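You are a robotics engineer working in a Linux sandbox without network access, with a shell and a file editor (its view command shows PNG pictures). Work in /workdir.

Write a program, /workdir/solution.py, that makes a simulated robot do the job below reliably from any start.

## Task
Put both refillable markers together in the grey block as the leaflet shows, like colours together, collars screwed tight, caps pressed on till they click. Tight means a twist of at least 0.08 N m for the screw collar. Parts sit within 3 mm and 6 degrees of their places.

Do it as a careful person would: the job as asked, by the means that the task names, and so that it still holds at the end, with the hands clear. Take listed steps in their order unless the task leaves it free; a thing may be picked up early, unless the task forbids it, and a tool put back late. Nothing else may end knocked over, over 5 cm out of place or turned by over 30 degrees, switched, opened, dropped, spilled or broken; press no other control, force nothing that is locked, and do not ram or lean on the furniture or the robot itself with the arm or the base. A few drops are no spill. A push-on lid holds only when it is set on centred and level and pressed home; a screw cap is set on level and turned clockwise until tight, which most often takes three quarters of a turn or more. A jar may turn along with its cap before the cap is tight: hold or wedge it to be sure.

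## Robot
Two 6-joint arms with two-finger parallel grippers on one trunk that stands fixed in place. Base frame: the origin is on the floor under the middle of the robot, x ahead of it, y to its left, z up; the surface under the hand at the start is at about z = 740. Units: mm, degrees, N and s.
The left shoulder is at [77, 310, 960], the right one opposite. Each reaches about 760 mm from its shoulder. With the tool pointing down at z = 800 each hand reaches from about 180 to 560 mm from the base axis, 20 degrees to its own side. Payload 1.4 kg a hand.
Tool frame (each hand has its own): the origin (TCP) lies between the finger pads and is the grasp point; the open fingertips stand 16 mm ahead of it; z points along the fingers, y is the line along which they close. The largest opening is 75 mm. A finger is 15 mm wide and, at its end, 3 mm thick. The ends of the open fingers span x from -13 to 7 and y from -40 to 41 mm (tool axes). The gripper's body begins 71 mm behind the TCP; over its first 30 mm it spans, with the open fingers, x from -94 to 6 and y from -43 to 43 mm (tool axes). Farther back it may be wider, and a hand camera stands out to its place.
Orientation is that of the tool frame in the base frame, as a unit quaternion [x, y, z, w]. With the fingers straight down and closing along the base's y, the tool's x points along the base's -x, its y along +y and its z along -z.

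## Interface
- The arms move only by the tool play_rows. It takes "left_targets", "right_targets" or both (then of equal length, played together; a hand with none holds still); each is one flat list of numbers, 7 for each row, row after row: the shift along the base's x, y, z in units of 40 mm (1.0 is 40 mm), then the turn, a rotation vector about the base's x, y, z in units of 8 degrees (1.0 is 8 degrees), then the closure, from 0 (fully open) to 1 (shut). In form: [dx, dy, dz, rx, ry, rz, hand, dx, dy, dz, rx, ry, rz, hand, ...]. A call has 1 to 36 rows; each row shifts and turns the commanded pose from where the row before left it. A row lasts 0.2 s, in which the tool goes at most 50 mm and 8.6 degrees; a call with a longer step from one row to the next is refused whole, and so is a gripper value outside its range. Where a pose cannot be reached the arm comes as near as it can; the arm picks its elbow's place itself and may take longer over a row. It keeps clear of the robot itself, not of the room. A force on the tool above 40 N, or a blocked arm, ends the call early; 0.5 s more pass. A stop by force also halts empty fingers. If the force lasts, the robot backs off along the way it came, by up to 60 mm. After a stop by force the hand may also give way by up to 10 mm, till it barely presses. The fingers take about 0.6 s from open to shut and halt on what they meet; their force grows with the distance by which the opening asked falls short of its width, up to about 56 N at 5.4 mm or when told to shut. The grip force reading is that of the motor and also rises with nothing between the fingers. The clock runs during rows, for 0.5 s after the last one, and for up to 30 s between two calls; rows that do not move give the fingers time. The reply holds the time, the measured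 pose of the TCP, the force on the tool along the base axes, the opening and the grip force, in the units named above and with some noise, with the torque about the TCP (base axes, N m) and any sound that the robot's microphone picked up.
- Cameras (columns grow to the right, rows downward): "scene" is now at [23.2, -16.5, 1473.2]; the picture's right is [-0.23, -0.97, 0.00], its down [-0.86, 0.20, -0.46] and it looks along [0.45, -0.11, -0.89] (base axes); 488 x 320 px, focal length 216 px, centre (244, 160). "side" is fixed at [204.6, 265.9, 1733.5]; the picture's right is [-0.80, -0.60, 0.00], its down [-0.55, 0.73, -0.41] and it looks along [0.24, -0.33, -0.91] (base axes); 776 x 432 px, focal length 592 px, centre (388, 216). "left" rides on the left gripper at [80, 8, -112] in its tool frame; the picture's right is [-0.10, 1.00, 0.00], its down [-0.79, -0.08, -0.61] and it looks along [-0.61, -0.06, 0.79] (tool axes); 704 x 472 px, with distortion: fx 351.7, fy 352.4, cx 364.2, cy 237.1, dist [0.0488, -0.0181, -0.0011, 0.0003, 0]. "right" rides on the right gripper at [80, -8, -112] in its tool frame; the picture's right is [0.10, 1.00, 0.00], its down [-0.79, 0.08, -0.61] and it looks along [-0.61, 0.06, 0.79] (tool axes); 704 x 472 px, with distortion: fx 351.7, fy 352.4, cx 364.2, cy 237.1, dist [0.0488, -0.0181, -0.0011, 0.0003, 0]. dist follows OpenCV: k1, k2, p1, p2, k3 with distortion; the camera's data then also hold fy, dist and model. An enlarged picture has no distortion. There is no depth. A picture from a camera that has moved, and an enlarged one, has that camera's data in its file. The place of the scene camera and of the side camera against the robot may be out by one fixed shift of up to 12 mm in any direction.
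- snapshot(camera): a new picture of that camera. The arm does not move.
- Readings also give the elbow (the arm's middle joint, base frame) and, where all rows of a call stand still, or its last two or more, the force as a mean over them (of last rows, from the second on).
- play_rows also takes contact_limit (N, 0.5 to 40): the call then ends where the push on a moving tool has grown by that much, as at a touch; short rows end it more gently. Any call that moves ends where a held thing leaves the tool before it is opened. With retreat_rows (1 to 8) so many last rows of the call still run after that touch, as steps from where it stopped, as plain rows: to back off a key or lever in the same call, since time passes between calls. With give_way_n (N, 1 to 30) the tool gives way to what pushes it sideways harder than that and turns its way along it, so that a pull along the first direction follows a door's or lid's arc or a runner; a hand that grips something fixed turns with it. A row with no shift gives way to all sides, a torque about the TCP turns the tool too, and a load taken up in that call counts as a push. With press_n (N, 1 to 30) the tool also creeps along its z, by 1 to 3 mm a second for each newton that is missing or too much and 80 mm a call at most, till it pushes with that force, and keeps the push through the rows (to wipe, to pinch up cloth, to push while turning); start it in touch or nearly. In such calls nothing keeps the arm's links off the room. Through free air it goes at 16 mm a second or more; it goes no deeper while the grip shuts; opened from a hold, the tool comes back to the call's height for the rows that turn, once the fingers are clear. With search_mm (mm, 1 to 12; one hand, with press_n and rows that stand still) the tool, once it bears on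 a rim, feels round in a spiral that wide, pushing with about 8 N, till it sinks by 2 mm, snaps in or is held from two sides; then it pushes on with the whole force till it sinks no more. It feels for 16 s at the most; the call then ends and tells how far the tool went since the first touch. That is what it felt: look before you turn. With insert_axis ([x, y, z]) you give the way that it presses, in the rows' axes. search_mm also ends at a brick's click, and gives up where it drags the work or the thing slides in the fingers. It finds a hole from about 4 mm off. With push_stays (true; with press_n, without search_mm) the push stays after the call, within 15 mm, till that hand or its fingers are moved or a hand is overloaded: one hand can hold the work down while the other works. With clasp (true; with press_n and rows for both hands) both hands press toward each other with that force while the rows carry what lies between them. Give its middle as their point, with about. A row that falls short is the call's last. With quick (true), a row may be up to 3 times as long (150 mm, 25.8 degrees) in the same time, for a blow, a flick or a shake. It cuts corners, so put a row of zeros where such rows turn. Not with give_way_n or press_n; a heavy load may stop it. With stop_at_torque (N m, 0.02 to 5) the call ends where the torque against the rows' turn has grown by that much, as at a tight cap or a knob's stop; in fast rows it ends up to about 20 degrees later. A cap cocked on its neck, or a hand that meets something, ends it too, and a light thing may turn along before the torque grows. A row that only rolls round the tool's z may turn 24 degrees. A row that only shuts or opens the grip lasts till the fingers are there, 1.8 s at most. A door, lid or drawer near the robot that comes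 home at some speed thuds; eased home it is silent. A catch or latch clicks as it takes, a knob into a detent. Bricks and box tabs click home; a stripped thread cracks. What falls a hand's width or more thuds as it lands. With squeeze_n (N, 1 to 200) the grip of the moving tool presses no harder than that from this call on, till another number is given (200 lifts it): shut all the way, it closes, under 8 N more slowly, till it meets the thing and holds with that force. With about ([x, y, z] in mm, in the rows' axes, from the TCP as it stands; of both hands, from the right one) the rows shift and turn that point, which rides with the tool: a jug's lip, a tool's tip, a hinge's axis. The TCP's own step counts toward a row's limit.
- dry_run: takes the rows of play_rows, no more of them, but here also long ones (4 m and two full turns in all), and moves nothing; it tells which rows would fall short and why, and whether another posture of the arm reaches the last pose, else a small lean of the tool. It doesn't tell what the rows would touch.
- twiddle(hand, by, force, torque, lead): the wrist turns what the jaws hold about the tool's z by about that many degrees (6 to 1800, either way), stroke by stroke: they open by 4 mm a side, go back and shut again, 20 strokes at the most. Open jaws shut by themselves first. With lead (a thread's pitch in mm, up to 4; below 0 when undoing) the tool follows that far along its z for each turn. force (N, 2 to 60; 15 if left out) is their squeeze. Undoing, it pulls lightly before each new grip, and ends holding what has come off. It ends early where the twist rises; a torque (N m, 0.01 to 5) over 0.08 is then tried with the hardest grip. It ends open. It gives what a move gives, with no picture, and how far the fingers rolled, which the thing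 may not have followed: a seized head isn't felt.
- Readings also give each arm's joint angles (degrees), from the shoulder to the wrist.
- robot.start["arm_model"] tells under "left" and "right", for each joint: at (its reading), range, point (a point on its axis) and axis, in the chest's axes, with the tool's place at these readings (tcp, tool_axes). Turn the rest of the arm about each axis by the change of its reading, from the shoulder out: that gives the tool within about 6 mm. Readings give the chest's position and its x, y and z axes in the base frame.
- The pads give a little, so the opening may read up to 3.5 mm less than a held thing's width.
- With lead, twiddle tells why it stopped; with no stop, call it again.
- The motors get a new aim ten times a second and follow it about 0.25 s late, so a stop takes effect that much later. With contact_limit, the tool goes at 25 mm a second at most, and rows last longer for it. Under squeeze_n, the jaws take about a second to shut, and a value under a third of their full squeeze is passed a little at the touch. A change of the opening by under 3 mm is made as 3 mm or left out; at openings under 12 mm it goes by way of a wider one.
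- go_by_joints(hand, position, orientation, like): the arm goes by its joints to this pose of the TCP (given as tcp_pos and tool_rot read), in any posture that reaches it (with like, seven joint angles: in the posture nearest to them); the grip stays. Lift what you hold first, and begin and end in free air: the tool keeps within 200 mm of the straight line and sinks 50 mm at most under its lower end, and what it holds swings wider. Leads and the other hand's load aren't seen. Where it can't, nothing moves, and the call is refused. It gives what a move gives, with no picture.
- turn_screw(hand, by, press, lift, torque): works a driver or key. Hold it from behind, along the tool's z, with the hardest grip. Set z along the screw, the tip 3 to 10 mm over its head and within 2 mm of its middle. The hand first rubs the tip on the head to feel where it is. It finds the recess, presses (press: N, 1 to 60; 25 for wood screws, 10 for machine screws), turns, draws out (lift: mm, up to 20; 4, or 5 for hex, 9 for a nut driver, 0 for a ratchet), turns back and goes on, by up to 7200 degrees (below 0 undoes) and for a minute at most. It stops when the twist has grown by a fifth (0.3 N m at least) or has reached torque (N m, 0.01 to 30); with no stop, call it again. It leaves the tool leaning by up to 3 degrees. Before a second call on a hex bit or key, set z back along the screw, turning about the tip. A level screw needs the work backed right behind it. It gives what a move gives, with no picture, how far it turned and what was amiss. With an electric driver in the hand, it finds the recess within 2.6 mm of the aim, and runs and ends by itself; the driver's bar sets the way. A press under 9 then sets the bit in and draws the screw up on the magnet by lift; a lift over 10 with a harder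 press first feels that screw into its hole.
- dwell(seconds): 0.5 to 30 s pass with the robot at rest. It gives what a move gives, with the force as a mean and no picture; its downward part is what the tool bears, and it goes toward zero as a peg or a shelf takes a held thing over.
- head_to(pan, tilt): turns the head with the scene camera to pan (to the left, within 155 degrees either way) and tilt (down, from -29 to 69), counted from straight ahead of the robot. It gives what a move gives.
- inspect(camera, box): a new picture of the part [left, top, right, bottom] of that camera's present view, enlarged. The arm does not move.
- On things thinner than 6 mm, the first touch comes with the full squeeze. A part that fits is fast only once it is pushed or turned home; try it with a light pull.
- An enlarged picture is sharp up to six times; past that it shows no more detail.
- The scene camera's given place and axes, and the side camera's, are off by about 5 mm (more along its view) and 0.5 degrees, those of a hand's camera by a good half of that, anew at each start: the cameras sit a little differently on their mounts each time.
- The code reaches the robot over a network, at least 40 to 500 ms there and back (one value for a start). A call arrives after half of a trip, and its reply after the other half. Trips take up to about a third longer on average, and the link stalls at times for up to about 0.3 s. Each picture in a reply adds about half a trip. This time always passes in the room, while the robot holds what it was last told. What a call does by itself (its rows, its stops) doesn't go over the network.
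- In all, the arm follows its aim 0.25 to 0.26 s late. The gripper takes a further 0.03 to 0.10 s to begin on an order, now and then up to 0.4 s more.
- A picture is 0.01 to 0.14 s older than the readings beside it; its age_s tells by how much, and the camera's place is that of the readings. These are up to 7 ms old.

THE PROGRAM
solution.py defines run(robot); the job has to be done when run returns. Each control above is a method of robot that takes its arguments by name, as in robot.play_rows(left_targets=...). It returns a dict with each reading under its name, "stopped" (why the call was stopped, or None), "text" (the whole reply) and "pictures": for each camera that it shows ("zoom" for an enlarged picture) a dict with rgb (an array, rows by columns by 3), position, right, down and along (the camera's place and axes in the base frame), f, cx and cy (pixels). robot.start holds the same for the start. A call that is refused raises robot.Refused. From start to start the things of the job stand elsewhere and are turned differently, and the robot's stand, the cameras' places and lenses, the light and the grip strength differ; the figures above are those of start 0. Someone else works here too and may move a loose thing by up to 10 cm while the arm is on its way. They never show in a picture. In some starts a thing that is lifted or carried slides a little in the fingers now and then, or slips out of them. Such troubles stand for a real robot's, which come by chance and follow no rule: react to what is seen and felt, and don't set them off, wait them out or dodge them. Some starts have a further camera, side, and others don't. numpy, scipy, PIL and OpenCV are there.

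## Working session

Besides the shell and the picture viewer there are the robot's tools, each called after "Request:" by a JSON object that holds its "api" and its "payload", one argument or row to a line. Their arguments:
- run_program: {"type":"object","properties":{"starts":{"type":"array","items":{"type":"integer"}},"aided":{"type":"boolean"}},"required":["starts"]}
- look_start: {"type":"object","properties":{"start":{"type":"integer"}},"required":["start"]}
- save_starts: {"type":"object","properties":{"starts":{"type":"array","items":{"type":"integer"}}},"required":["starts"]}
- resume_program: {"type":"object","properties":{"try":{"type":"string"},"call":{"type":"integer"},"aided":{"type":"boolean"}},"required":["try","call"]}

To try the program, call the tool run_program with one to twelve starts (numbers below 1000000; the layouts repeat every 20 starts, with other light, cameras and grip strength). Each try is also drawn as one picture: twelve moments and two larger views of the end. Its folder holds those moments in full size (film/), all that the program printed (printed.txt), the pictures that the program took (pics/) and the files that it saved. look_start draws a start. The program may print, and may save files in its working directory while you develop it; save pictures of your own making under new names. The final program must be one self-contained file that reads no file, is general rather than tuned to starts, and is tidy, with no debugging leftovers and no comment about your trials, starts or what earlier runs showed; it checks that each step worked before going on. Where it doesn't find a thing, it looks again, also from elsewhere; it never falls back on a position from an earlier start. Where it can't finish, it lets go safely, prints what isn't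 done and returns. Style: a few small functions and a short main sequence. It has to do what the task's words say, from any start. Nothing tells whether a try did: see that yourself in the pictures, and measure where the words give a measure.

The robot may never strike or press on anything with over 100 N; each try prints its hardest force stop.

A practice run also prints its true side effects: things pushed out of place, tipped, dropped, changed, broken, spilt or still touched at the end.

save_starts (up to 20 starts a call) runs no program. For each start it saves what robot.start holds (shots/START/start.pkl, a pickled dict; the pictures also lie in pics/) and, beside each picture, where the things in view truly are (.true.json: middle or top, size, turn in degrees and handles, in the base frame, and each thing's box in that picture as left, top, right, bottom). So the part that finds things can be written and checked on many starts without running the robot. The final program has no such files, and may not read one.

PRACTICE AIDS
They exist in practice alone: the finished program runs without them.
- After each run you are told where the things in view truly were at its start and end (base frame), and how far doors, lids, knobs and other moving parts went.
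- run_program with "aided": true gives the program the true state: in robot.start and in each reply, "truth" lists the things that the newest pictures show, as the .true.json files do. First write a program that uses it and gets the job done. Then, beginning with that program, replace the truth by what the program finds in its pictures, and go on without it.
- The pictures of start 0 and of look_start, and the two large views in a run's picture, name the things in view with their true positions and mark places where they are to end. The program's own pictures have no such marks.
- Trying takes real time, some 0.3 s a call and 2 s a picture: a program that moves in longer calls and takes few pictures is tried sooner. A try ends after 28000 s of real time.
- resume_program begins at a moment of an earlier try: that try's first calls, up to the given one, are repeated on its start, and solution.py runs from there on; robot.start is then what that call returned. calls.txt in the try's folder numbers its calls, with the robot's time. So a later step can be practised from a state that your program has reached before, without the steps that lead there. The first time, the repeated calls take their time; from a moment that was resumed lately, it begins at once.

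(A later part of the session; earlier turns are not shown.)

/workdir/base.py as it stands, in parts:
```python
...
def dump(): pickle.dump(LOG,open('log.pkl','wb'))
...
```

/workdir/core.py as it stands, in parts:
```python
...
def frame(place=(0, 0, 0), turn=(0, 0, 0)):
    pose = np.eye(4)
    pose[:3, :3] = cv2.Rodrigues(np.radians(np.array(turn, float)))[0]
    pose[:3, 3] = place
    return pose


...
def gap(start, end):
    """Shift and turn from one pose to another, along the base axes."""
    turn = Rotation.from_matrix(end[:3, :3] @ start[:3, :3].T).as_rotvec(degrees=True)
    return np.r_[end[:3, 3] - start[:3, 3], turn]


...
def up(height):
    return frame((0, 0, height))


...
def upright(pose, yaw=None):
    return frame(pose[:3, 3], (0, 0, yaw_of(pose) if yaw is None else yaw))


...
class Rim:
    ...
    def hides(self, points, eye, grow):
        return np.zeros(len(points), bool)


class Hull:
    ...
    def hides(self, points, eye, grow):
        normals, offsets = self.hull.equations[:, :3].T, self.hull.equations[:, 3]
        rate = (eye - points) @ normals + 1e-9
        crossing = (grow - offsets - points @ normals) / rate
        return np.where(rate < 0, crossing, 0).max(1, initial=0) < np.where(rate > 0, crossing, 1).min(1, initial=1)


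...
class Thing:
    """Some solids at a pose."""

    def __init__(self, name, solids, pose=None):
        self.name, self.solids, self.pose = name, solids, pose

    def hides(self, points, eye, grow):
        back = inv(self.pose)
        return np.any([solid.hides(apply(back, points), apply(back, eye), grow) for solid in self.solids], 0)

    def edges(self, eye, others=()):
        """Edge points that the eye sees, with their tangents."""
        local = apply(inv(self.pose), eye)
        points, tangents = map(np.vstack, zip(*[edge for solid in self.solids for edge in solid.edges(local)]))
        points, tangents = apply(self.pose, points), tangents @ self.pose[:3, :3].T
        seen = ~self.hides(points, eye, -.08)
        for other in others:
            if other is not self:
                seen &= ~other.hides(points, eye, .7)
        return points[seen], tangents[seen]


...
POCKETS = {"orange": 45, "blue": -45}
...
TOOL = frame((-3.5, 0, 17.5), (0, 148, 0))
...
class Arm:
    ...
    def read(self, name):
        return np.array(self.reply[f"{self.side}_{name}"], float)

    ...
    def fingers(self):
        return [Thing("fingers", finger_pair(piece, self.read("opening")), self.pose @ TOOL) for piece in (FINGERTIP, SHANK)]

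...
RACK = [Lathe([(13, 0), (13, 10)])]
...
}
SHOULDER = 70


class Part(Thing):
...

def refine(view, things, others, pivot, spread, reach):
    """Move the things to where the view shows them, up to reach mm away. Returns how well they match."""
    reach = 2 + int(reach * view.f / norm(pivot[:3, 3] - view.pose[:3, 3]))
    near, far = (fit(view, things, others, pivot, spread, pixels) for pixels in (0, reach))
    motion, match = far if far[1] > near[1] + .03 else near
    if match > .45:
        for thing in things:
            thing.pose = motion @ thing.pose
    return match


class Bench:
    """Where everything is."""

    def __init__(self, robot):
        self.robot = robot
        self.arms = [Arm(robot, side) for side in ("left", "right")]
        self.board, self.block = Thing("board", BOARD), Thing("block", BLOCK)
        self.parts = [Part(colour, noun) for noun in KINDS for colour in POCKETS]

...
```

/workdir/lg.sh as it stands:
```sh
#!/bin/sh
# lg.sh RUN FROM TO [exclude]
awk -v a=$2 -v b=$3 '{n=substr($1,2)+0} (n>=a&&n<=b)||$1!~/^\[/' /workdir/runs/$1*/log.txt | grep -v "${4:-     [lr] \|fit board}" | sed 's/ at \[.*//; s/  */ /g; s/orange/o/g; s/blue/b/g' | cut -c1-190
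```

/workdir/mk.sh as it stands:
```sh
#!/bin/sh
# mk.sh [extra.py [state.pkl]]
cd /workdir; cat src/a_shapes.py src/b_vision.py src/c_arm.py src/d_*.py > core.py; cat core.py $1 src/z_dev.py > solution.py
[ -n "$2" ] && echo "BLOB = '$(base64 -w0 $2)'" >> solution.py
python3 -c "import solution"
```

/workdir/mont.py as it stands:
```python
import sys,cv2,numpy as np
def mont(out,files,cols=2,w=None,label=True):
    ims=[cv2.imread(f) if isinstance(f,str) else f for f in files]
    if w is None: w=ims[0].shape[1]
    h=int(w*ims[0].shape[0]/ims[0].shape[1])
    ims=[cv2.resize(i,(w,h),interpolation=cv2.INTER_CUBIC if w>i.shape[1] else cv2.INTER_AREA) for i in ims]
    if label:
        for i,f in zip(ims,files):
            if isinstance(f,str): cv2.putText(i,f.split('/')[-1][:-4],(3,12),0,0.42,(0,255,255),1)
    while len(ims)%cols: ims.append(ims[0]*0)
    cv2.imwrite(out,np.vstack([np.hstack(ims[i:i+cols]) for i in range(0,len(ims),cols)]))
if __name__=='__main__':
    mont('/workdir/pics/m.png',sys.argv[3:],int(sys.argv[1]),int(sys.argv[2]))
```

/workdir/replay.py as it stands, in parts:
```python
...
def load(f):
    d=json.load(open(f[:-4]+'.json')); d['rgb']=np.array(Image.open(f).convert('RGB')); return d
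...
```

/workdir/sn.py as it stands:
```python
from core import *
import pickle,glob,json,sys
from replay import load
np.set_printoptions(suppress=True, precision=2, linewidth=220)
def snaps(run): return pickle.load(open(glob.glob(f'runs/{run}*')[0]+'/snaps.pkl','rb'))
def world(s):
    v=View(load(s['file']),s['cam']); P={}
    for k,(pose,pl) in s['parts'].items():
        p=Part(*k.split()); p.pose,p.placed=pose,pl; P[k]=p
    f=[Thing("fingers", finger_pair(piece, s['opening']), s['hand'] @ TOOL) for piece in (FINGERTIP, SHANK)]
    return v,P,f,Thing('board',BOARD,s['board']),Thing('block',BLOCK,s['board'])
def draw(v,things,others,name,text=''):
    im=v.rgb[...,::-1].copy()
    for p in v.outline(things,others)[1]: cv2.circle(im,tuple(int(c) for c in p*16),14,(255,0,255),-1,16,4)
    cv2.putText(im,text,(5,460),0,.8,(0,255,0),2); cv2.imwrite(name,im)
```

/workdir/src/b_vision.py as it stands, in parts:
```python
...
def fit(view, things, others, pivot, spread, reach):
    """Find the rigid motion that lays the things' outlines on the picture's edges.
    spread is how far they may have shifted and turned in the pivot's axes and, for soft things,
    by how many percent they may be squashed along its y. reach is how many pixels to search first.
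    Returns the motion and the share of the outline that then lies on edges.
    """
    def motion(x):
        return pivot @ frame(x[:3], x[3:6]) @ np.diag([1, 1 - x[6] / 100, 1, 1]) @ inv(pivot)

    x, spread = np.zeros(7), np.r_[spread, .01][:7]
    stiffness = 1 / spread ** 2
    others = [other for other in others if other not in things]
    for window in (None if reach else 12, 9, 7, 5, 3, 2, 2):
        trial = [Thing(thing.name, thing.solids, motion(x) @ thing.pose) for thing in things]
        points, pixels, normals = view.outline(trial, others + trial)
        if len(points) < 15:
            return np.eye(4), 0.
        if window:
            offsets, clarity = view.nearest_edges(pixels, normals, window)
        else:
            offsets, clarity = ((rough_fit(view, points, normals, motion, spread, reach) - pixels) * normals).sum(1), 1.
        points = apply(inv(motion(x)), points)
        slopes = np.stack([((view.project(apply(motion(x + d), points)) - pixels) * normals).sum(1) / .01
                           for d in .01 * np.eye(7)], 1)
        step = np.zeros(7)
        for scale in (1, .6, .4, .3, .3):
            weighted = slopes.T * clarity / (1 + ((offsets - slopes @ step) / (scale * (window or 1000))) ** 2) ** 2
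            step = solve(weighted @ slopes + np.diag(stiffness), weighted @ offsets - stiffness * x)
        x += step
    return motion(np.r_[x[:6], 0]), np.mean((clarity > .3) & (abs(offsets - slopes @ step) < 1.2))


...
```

```bash
cd /workdir && python3 - <<'E'
s=open('src/a_shapes.py').read()
s=s.replace('''    """Some solids at a pose."""

    def __init__(self, name, solids, pose=None):
        self.name, self.solids, self.pose = name, solids, pose
''','''    """Some solids at a pose. Edges of other things are not trusted within its halo."""

    def __init__(self, name, solids, pose=None, halo=-.3):
        self.name, self.solids, self.pose, self.halo = name, solids, pose, halo
''').replace("other.hides(points, eye, .7)","other.hides(points, eye, other.halo)")
open('src/a_shapes.py','w').write(s)
s=open('src/b_vision.py').read()
s=s.replace("    stiffness = 1 / spread ** 2\n","")
s=s.replace("        step = np.zeros(7)\n","        step, stiffness = np.zeros(7), len(points) / 15 / spread ** 2\n")
open('src/b_vision.py','w').write(s)
s=open('src/c_arm.py').read()
s=s.replace('self.pose @ TOOL) for piece','self.pose @ TOOL, .7) for piece')
open('src/c_arm.py','w').write(s)
s=open('src/d_task.py').read()
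a=s.index("def refine"); b=s.index("class Bench")
s=s[:a]+'''def refine(view, things, others, pivot, spread):
    """Move the things to where the view shows them: close by, unless they match clearly better within the full spread."""
    reach = 2 + int(2.5 * max(spread[:3]) * view.f / norm(pivot[:3, 3] - view.pose[:3, 3]))
    motion, match = fit(view, things, others, pivot, np.divide(spread, 5), 0)
    if match < .9:
        motion, match = max((motion, match), fit(view, things, others, pivot, spread, reach), key=lambda found: found[1] + .08 * (found[0] is motion))
    if match > GOOD:
        for thing in things:
            thing.pose = motion @ thing.pose
    return match


'''+s[b:]
s=s.replace("SHOULDER = 70\n","SHOULDER = 70\nGOOD = .55\n")
open('src/d_task.py','w').write(s)
E
./mk.sh; cat > t22.py <<'E'
from sn import *
import core
V=eval(sys.argv[2]) if len(sys.argv)>2 else {}
rec=[]
def tw(p): return 8 if p.noun=='barrel' else .01
for run in ['021_start1%02d'%i for i in range(4,14)][int(sys.argv[1])::2]:
    mine={}; hold={}
    for s in snaps(run):
        if s['by'] not in('pick','see_joint'): continue
        v,P,f,board,block=world(s); p=P[s['part']]; k=p.kind
        for t in f: t.halo=.7
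        below=[o for o in P.values() if o.placed and o.colour==p.colour and o is not p]
        for o in below: o.pose=mine.get(o.name,o.pose)
        if below and 'collar' in [o.noun for o in below]: below[4].pose=below[0].pose@up(70)
        al=[block,*P.values(),*f]
        def note(what,q,val,things):
            rec.append((what,p.noun,run[-3:],s['n'],q,val))
            if q<.7: draw(v,things,al,f'pics/e_{run[-3:]}_{s["n"]}_{what}.jpg',f'{q:.2f}')
        if s['by']=='pick' and not s['load']:
            st=[Thing('st',k.stand,p.pose,.7*(k.stand is RACK))] if k.stand else []; al+=st
            th=[p]+(st if p.noun=='ball' else []); first=s['hand'][2,3]-p.pose[2,3]>k.height
            if not first:
                for t in [p]+st: t.pose=mine[p.name]
            q=refine(v,th,al,p.pose,[5,5,4,.1,.1,tw(p)]); mine[p.name]=p.pose
            note('stand'+'21'[int(first)],q,gap(np.eye(4),inv(board.pose)@p.pose)*[1,1 if p.colour=='orange' else -1,1,1,1,0],th)
            h=inv(s['hand'])@p.pose; h[1,3]=0; hold[p.name]=h; continue
        if s['load']:
            p.pose=s['hand']@hold[p.name]
            seat=below[0].pose if below else board.pose@frame((0,POCKETS[p.colour],9))
            z=(inv(seat)@p.pose)[2,3]; stage='lift' if s['by']=='pick' else 'above' if z>k.mouth else 'in' if z>k.seat+3 else 'seat'
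            if p.noun!='ball':
                q=refine(v,[p],al,s['hand']@up(4),[1,1,4,2,6,.01,25] if p.noun in('ring','nib') else [4,1,4,2,8,tw(p)])
                h=inv(s['hand'])@p.pose; note('held_'+stage,q,gap(hold[p.name],h),[p]); hold[p.name]=h
        else: stage='placed'
        if s['by']=='pick': continue
        if below:
            if p.placed: p.pose=below[0].pose@up(gap(s['parts'][below[0].name][0],p.pose)[2])
            was=below[0].pose; q=refine(v,below,al,was@up(84),[3,3,3,.3,.3,.01]); note('mark_'+stage,q,np.r_[s['hand'][:3,:3].T@gap(was@up(84),below[0].pose@up(84))[:3],gap(board.pose,below[0].pose)[2:5]],below)
            for o in below: mine[o.name]=o.pose
        if p.placed:
            seat=below[0].pose if below else board.pose@frame((0,POCKETS[p.colour],9))
            p.pose=seat@up(gap(was if below else seat,p.pose)[2])
            q=refine(v,[p],al,p.pose@up(k.height/2),[4,4,.3,1,1,tw(p)] if p.noun in('ring','barrel') else [1.5,1.5,4,3,3,.01])
            note('placed',q,gap(np.eye(4),inv(seat)@p.pose),[p]); mine[p.name]=upright(p.pose)
        elif p.noun=='ball': mine[p.name]=below[0].pose@up(16)
pickle.dump(rec,open(f'rec{sys.argv[1]}.pkl','wb'))
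E
cat > t23.py <<'E'
import pickle,numpy as np,sys
np.set_printoptions(suppress=True, precision=1, linewidth=220)
R=pickle.load(open('rec0.pkl','rb'))+pickle.load(open('rec1.pkl','rb')); G={}
for r in R: G.setdefault((r[0],r[1]),[]).append(r)
for k in sorted(G):
    if len(sys.argv)>1 and not any(a in k[0] for a in sys.argv[1:]): continue
    g=G[k]; q=np.array([r[4] for r in g]); v=np.array([r[5] for r in g])[:,:5]; w=min(g,key=lambda r:r[4]); dv=np.abs(v-np.median(v,0))[:,:3].max(1); o=g[dv.argmax()]
    print(*k,len(g),'q %.2f min %.2f'%(np.median(q),q.min()),f'{w[2]}:{w[3]}','med',np.median(v,0),'sd',v.std(0),'max %.1f'%dv.max(),f'{o[2]}:{o[3]}')
E
export OMP_NUM_THREADS=1 OPENBLAS_NUM_THREADS=1; rm -f pics/e_*; time (python3 t22.py 0 & python3 t22.py 1; wait); python3 t23.py | sed 's/  */ /g'
```

```text
held_above barrel 71 q 0.80 min 0.73 112:41 med [-0. -0. 0. -0. 0.] sd [0.1 0. 0. 0. 0.1] max 0.2 106:79
held_above cap 21 q 0.98 min 0.94 104:605 med [ 0. -0. 0. -0. 0.] sd [0.1 0. 0. 0. 0.1] max 0.2 108:462
held_above collar 43 q 0.82 min 0.78 109:211 med [-0. -0. -0. -0. 0.] sd [0.1 0. 0.1 0. 0.4] max 0.8 106:374
held_above nib 35 q 0.98 min 0.72 108:413 med [ 0. 0. 0. 0. -0.] sd [0.1 0.2 0.2 0.5 0.3] max 1.3 105:542
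held_above ring 68 q 0.92 min 0.45 108:225 med [ 0. 0. 0. -0. 0.1] sd [0. 0. 0.1 0.1 0.3] max 1.1 111:286
held_above valve 72 q 0.90 min 0.83 113:183 med [ 0.1 0. -0. 0. -0. ] sd [0.1 0. 0.3 0. 0.1] max 1.8 104:164
held_in barrel 23 q 0.79 min 0.73 111:87 med [ 0. -0. 0. -0. -0.] sd [1.1 0.1 0.1 0.1 1. ] max 5.1 107:69
held_in cap 77 q 0.97 min 0.90 111:481 med [-0. -0. -0. 0. 0.] sd [0. 0. 0. 0. 0.] max 0.2 111:483
held_in collar 22 q 0.83 min 0.79 112:284 med [ 0. -0. 0. -0. -0.] sd [0. 0. 0. 0. 0.1] max 0.1 112:398
held_in nib 11 q 0.98 min 0.82 112:551 med [ 0. 0. 0. 0. -0.] sd [0.1 0. 0. 0. 0.1] max 0.2 104:512
held_in ring 20 q 0.94 min 0.56 105:272 med [-0. -0. 0. -0. 0.2] sd [0.2 0. 2.5 0.1 1.4] max 9.7 110:277
held_in valve 37 q 0.93 min 0.73 108:164 med [-0. -0. -0. 0. 0.] sd [0. 0. 0. 0. 0.1] max 0.2 109:155
held_lift barrel 21 q 0.77 min 0.71 111:69 med [-0.2 0. -0.1 -0. -0. ] sd [0.7 0.2 3. 0.2 0.3] max 11.1 109:61
held_lift cap 11 q 0.98 min 0.90 113:474 med [ 0.1 -0.1 0. -0.1 -0.1] sd [0.5 0.1 0.7 0.1 0.2] max 2.1 105:565
held_lift collar 13 q 0.92 min 0.85 105:401 med [-0. -0. 0.3 -0. 0. ] sd [0.4 0.1 0.6 0.1 0.1] max 1.0 110:348
held_lift nib 11 q 0.88 min 0.82 107:312 med [ 0.2 -0.5 -0.2 -1.4 -0.3] sd [0.4 0.6 0.6 1.7 0.8] max 1.7 108:406
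held_lift ring 17 q 1.00 min 0.94 111:275 med [ 0. -0. 0.3 0. 0. ] sd [0. 0.1 0.7 0.2 0.2] max 1.9 111:210
held_lift valve 18 q 0.85 min 0.68 113:178 med [ 0.1 0. 0.1 0.1 -0.1] sd [0.6 0.3 0.5 0.8 0.1] max 1.5 110:228
held_seat barrel 18 q 0.79 min 0.74 112:50 med [ 0. -0. 0. -0. -0.] sd [0.1 0. 0. 0. 0.1] max 0.1 110:50
held_seat cap 14 q 0.94 min 0.88 105:584 med [ 0.1 -0. -0. -0. -0. ] sd [0.2 0. 0. 0. 0.3] max 0.5 113:493
held_seat collar 17 q 0.86 min 0.82 110:365 med [-0. -0. 0. -0. 0.] sd [0.1 0. 0. 0. 0.2] max 0.2 110:365
held_seat nib 11 q 0.96 min 0.74 112:553 med [ 0. -0. -0. -0. 0.] sd [0.1 0. 0. 0.1 0.2] max 0.2 113:459
held_seat ring 17 q 0.91 min 0.39 110:279 med [ 0. -0. -0.1 0. -0.1] sd [0.1 0.1 1.7 0.3 1.1] max 7.0 105:274
held_seat valve 19 q 0.90 min 0.77 108:166 med [-0. 0. 0. -0. 0.1] sd [0.1 0. 0. 0. 0.2] max 0.2 110:245
mark_above ball 35 q 0.85 min 0.80 106:143 med [-0.1 -0. 0.1 9.1 -0. ] sd [0.1 0.4 0.1 0.1 0. ] max 1.4 113:135
mark_above cap 21 q 0.90 min 0.87 108:485 med [ 0.1 0.2 0. 9.6 -0. ] sd [0.1 0.7 0.2 0.2 0. ] max 1.7 112:617
mark_above collar 43 q 0.77 min 0.70 104:396 med [-0. -0. -0. 9.4 0. ] sd [0.2 0.6 0.2 0.4 0. ] max 1.5 104:280
mark_above nib 35 q 0.90 min 0.79 112:509 med [ 0.1 0. 0. 9.6 -0. ] sd [0.3 0.7 0.3 0.2 0. ] max 2.4 104:508
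mark_above ring 68 q 0.82 min 0.56 106:313 med [ 0. -0.1 0. 9.3 0. ] sd [0.2 0.6 0.2 0.2 0. ] max 1.8 111:280
mark_above valve 72 q 0.82 min 0.75 112:190 med [-0. 0. 0. 9.2 -0. ] sd [0.2 0.7 0.2 0.2 0. ] max 2.5 113:183
mark_in cap 77 q 0.86 min 0.71 112:589 med [ 0. 0.1 -0. 9.5 -0. ] sd [0.2 0.5 0.2 0.3 0. ] max 1.5 107:353
mark_in collar 22 q 0.78 min 0.71 112:396 med [-0.1 0. -0.1 9.1 0. ] sd [0.1 0.5 0.2 0.4 0. ] max 0.9 104:290
mark_in nib 11 q 0.88 min 0.81 104:540 med [-0. 0.3 -0. 9.5 -0. ] sd [0.2 0.5 0.3 0.2 0. ] max 1.0 112:551
mark_in ring 20 q 0.70 min 0.55 105:272 med [-0. 0.2 -0.1 9.2 -0. ] sd [0.3 0.4 0.3 0.3 0. ] max 1.1 109:189
mark_in valve 37 q 0.84 min 0.71 104:198 med [-0.2 0. -0.2 9.1 -0. ] sd [0.2 0.6 0.2 0.3 0. ] max 1.3 112:198
mark_placed cap 11 q 0.74 min 0.67 111:493 med [ 0.3 0.1 0.1 9.6 -0. ] sd [0.4 0.5 0.3 0.6 0.1] max 1.0 109:387
mark_placed collar 205 q 0.85 min 0.14 106:401 med [ 0. -0. 0. 9.7 -0. ] sd [0.4 0.7 0.6 0.8 0. ] max 4.2 113:358
mark_placed nib 11 q 0.85 min 0.83 112:523 med [ 0.1 -0.1 0. 9.4 -0. ] sd [0.1 0.4 0.2 0.2 0. ] max 0.9 105:524
mark_placed ring 13 q 0.78 min 0.57 112:258 med [0. 0. 0. 9. 0.] sd [0.1 0.3 0.3 0.4 0. ] max 0.8 106:279
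mark_placed valve 18 q 0.82 min 0.74 112:204 med [ 0.1 -0.1 0.1 9.2 -0. ] sd [0.1 0.4 0.2 0.3 0. ] max 0.8 113:233
mark_seat ball 17 q 0.87 min 0.79 112:143 med [-0.2 -0.1 -0.2 9.1 -0. ] sd [0.1 0.7 0.2 0.1 0. ] max 1.5 104:145
mark_seat cap 14 q 0.79 min 0.65 111:485 med [ 0.1 -0.2 0. 9.4 -0. ] sd [0.3 0.4 0.3 0.5 0. ] max 0.7 104:576
mark_seat collar 17 q 0.75 min 0.68 106:382 med [-0. 0. -0. 9.2 0. ] sd [0.2 0.4 0.2 0.5 0. ] max 1.0 112:286
mark_seat nib 11 q 0.85 min 0.70 109:343 med [ 0.1 -0.3 -0. 9.5 -0. ] sd [0.2 0.5 0.3 0.2 0. ] max 1.1 107:325
mark_seat ring 17 q 0.79 min 0.57 110:279 med [ 0.1 0.1 -0. 9.1 -0. ] sd [0.4 0.8 0.3 0.3 0. ] max 1.6 112:256
mark_seat valve 19 q 0.81 min 0.72 106:245 med [0.1 0.1 0. 9.1 0. ] sd [0.2 0.5 0.2 0.3 0. ] max 1.6 110:245
placed barrel 18 q 0.80 min 0.72 106:97 med [ 0.2 0.1 0. -0. 0. ] sd [0.3 0.3 0. 0. 0. ] max 0.8 108:56
placed cap 11 q 0.92 min 0.88 105:636 med [ 0.1 0. 69.7 -0. -0.1] sd [0.2 0.1 0.4 0.1 0. ] max 1.0 105:636
placed collar 205 q 0.85 min 0.13 106:396 med [ 0. 0. 74.5 -0.1 -0. ] sd [0.3 0.4 3.2 0.1 0.1] max 7.0 106:396
placed nib 11 q 0.96 min 0.76 105:524 med [-0. 0.1 97.3 -0. 0. ] sd [0.2 0.2 0.1 0.1 0.1] max 0.3 108:425
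placed ring 13 q 0.88 min 0.60 112:232 med [ 0. -0.1 86. 0. -0. ] sd [0.6 0.3 0. 0.2 0.2] max 1.2 104:262
placed valve 18 q 0.93 min 0.79 110:208 med [-0. 0. 66.2 -0. -0. ] sd [0.2 0.2 0.2 0.1 0.1] max 0.6 113:195
stand1 ball 18 q 0.81 min 0.75 109:116 med [-69.8 230.8 3.7 -0. 0. ] sd [2. 0.6 1.3 0. 0. ] max 8.2 113:119
stand1 barrel 26 q 0.77 min 0.05 107:88 med [ 70.4 135.5 0.4 -0. 0. ] sd [ 5.1 18.1 0.4 0. 0. ] max 68.0 107:88
stand1 cap 11 q 0.93 min 0.82 109:353 med [ 70.5 210.9 0.7 0. -0. ] sd [0.3 0.5 0.3 0. 0. ] max 1.1 112:607
stand1 collar 13 q 0.95 min 0.85 109:201 med [ -2.3 135.1 0. 0. -0. ] sd [0.3 0.4 0.3 0. 0. ] max 0.9 112:380
stand1 nib 11 q 0.94 min 0.88 112:531 med [-69.4 180.2 -0. -0. -0. ] sd [0.3 0.3 0.3 0. 0. ] max 0.7 112:531
stand1 ring 30 q 0.77 min 0.08 106:353 med [ -4.9 206. 0. 0. -0. ] sd [29.7 9.2 1.5 0. 0. ] max 69.6 108:239
stand1 valve 18 q 0.90 min 0.82 112:178 med [-69.7 130.3 -0.1 0. -0. ] sd [1.4 1.1 1. 0. 0. ] max 5.5 113:171
stand2 ball 38 q 0.75 min 0.66 112:129 med [-69.8 230.8 3.3 -0. 0. ] sd [3. 0.8 2.1 0. 0. ] max 11.1 113:123
stand2 barrel 31 q 0.76 min 0.69 112:65 med [ 70.5 135.4 0.5 -0. -0. ] sd [0.9 0.4 0.6 0. 0. ] max 3.3 113:29
stand2 cap 14 q 0.92 min 0.86 105:605 med [ 70.3 210.6 0.5 0. -0. ] sd [0.3 0.5 0.2 0. 0. ] max 0.8 112:565
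stand2 collar 14 q 0.91 min 0.83 112:382 med [ -2.8 135. 0.1 -0. -0. ] sd [0.4 0.6 0.4 0. 0. ] max 1.7 107:197
stand2 nib 23 q 0.95 min 0.84 111:427 med [-70. 180.2 -0. -0. -0. ] sd [0.5 0.4 0.2 0. 0. ] max 1.2 111:433
stand2 ring 36 q 0.71 min 0.62 113:272 med [ -4.8 205.7 -0.2 0. -0. ] sd [0.5 0.6 0.5 0. 0. ] max 2.1 110:311
stand2 valve 37 q 0.94 min 0.81 106:164 med [-69.8 130.1 -0.1 0. -0. ] sd [2. 1.3 1.5 0. 0. ] max 7.7 113:175
real	4m13.997s
user	7m12.166s
sys	0m7.384s
```

```bash
cd /workdir && python3 - <<'E'
import pickle,numpy as np,glob
from mont import mont
np.set_printoptions(suppress=True, precision=1, linewidth=220)
R=pickle.load(open('rec0.pkl','rb'))+pickle.load(open('rec1.pkl','rb'))
for r in R:
    if r[0]=='mark_placed' and r[1]=='collar' and (abs(r[5][2])>1.2 or r[4]<.66): print(r[2:])
fs=[glob.glob(f'pics/e_{p}*') for p in ('108_225_held','110_279_held','105_272_mark','106_313_mark','112_258_mark','113_272_stand','111_485_mark','112_65_stand','112_232_placed')]
mont('pics/m.png',[f[0] for f in fs if f],3,470)
E
```

```text
('106', 391, np.float64(0.6194029850746269), array([-0.2,  3.3, -4. ,  4.8,  0. , -0. ]))
('106', 396, np.float64(0.2175925925925926), array([ 0. ,  0. ,  0. ,  4.8,  0. , -0. ]))
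('106', 401, np.float64(0.14213197969543148), array([ 0. ,  0. ,  0. ,  4.8,  0. , -0. ]))
('110', 372, np.float64(0.5272108843537415), array([0. , 0. , 0. , 8.9, 0.1, 0.1]))
('110', 377, np.float64(0.42033898305084744), array([0. , 0. , 0. , 8.9, 0.1, 0.1]))
('111', 337, np.float64(0.7452830188679245), array([-1. , -1.7, -3.1,  5.5, -0. , -0. ]))
('111', 342, np.float64(0.7123287671232876), array([ 2. ,  1.5,  4. ,  9.5, -0. , -0. ]))
('111', 347, np.float64(0.5729537366548043), array([-0.2,  0.4, -0.1,  9.4, -0. , -0. ]))
('113', 353, np.float64(0.6586345381526104), array([-1.2, -1.1, -3.7,  5.2, -0. , -0.1]))
('113', 358, np.float64(0.8177339901477833), array([ 1.3,  0.2,  4.3,  9.4, -0.1, -0.1]))
('113', 363, np.float64(0.6474820143884892), array([ 0.3, -0.3,  0.3,  9.8, -0.1, -0.1]))
('113', 368, np.float64(0.6512455516014235), array([ 0.1, -0.4,  0.1,  9.9, -0.1, -0.1]))
('113', 373, np.float64(0.6474820143884892), array([ 0. , -0.4,  0.1,  9.9, -0.1, -0.1]))
('113', 378, np.float64(0.6463878326996197), array([-0. , -0.1, -0. ,  9.9, -0.1, -0.1]))
```

View /workdir/pics/m.png

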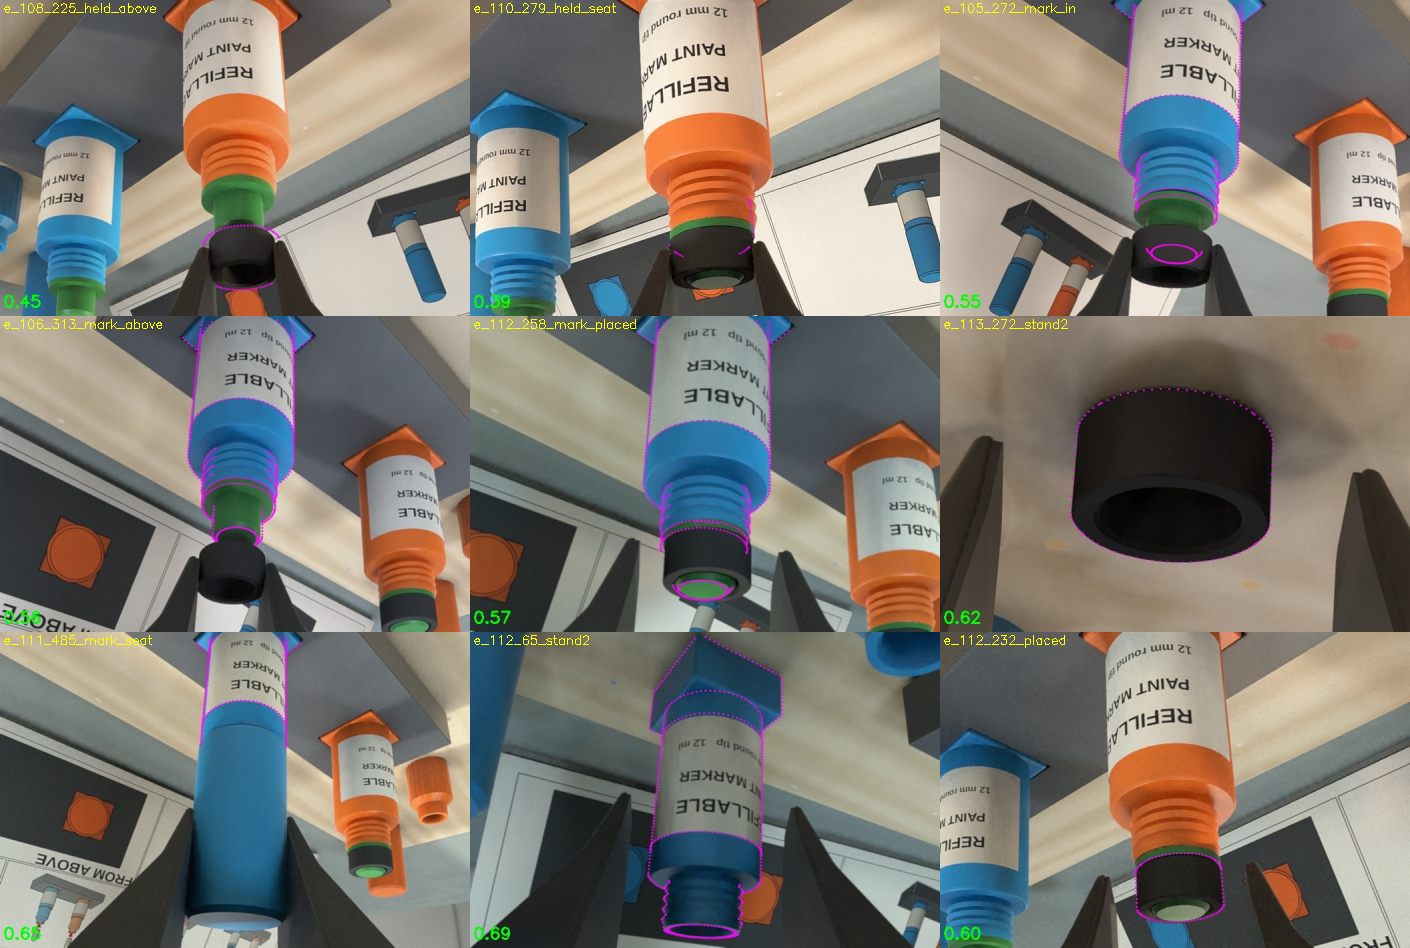

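```bash
cd /workdir && ./lg.sh 021_start111 257 258 "fit\|saved"| cut -c1-150;  ./lg.sh 021_start113 273 273 "fit\|saved"| cut -c1-150; ./lg.sh 021_start113 32 35 "fit\|saved"| cut -c1-250; ./lg.sh 021_start106 170 188 | grep line; ./lg.sh 021_start106 299 316 | grep line;  ./lg.sh 021_start106 330 334 | grep joint; ./lg.sh 021_start108 450 457 "fit\|hold"| cut -c1-150;./lg.sh 021_start108 474 478 | grep joint; ./lg.sh 021_start110 181 185 | grep joint; python3 - <<'E'
import pickle,numpy as np,glob
np.set_printoptions(suppress=True, precision=1, linewidth=220)
R=pickle.load(open('/workdir/rec0.pkl','rb'))+pickle.load(open('/workdir/rec1.pkl','rb'))
for run in ('104','111'): print(np.array([r[5][2] for r in R if r[0]=='placed' and r[1]=='collar' and r[2]==run]))
E
```

```text
[257] pick b ring [-0.17 0.27 -0.22]
[258] r 2 [0. 0. 0. 0. 0. 0.] {'squeeze_n': 3} t 341.60 F [0.1, 0.4, 0.3] M [-0.01, -0.02, 0.0] op 16.60 20.90 
[258] TROUBLE the b ring was not caught properly
[273] r 2 [0. 0. 0. 0. 0. 0.] {'squeeze_n': 3} t 398.10 F [-0.8, 0.4, -0.5] M [0.01, 0.0, 0.02] op 16.70 21.80 
[273] TROUBLE the b ring was not caught properly
[32] hold [ 1.74 0.04 -0.63 0.15 -0.17 25.13]
[33] l 4 [ 5.3 -1.2 83. 0.1 0.2 -0.1] t 50.20 F [0.7, 0.6, -0.1] M [0.0, 0.01, 0.02] op 20.90 0.10 stopped in row 4 (left hand): the held thing left the tool; the commanded pose is now the m
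[33] TROUBLE the left arm met something
[35] l 2 [0. 0. 0. 0. 0. 0.] {'squeeze_n': 20} t 51.90 F [-1.4, -0.6, 0.0] M [-0.03, 0.0, -0.01] op 47.70 0.00 
[173] line o valve [-0.04 0.24 -3.11 -0.09 0.16 0.06]
[175] line o valve [-0.82 0.31 -0.3 -0.01 -0.14 -0.09]
[177] line o valve [ 1.02 0.88 2.36 0.02 -0.2 -0.02]
[179] line o valve [-0.48 -0.83 0.95 0.03 -0.18 -0.05]
[181] line o valve [-0.89 1.95 -0.83 0.08 0.2 0.02]
[183] line o valve [ 1.81 0.9 1.59 0.02 -0.17 -0.36]
[185] line o valve [-1.66 -0.5 -1.06 0.04 0.26 -0.07]
[187] line o valve [ 0.68 0.58 3.18 -0.1 0.24 0.02]
[188] TROUBLE the o valve could not be lined up
[301] line b ring [-0.31 -1.11 -3.42 0.1 -0.09 0.07]
[303] line b ring [ 0.71 -0.34 0.67 -0.36 0.11 0.05]
[305] line b ring [ 0.69 0.46 0.57 0.2 0.09 -0.2 ]
[307] line b ring [-0.93 0.4 -0.78 0.45 -0.18 -0.14]
[309] line b ring [0.32 1.29 3.04 0. 0.13 0.1 ]
[311] line b ring [-0.34 0.12 0.98 -2.36 2.93 -0.08]
[313] line b ring [-1.56 -0.02 -3.32 2.13 -3.1 0.24]
[315] line b ring [ 1.99 0.12 1.34 -0.05 -0.07 -0.36]
[316] TROUBLE the b ring could not be lined up
[330] joint b ring [ 0.74 -0.54 100.91 -0.12 0.2 16.62]
[332] joint b ring [ 0.76 0.07 100.05 0.11 -0.14 16.64]
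[334] joint b ring [ 1.28 0.47 95.85 -0.1 -0.21 16.64]
[450] r 5 [ 0.4 0.1 -9.8 0.1 -0. 0. ] t 815.40 F [-0.1, 0.5, 1.4] M [0.02, 0.06, 0.03] op 32.30 19.30 
[451] joint b cap [ 0.64 -0.24 96.72 -0.2 -0.02 17.43]
[452] r 6 [ -0.5 0. -10.7 0.1 0. 0. ] t 818.70 F [1.1, 0.4, 1.6] M [0.0, 0.07, -0.01] op 32.30 19.50 
[453] joint b cap [ 0.09 -0.46 86.53 -0.2 0.01 17.4 ]
[454] r 6 [ 0.2 -0.1 -10.2 0.1 -0. 0. ] t 822.00 F [-6.1, -3.3, -0.8] M [0.03, 0.0, 0.05] op 32.30 20.50 
[455] joint b cap [-1.12 -1.66 77.31 0.01 -0.26 17.36]
[456] r 5 [ 2.2 1.5 -7.2 0. 0.1 0.1] t 825.10 F [0.5, 0.1, 6.4] M [-0.1, 0.13, -0.03] op 32.30 19.70 
[457] joint b cap [-0.67 -1.42 73.15 -0.2 0.08 17.38]
[457] TROUBLE the b cap caught
[474] joint b cap [ 0.4 -0.63 85.29 -0.18 -0.07 17.56]
[476] joint b cap [ 0.41 -0.57 75.29 -0.19 -0.05 17.64]
[478] joint b cap [-0.88 -1.94 73.29 -0.08 -0.14 17.62]
[181] joint o valve [-0.34 0.37 86.62 0.2 0.03 -3.51]
[183] joint o valve [-1.02 0.18 78.42 -0.06 -0.21 -3.49]
[185] joint o valve [ 0.27 -0.47 72.54 -0.05 -0.32 -3.51]
[79.1 79.1 78.5 77.9 77.  76.5 75.9 75.3 74.6 74.  73.4 72.8 72.2 71.6 71.  70.4 69.9 70.  79.2 79.3 78.7 78.  77.4 76.7 76.1 75.5 74.8 74.2 73.3 72.8 72.2 71.6 70.9 70.2 69.9 70.2]
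[79.3 79.2 78.6 78.  77.6 76.5 75.9 75.2 74.5 74.  73.4 72.8 72.  71.6 70.9 70.2 70.1 70.1]
```

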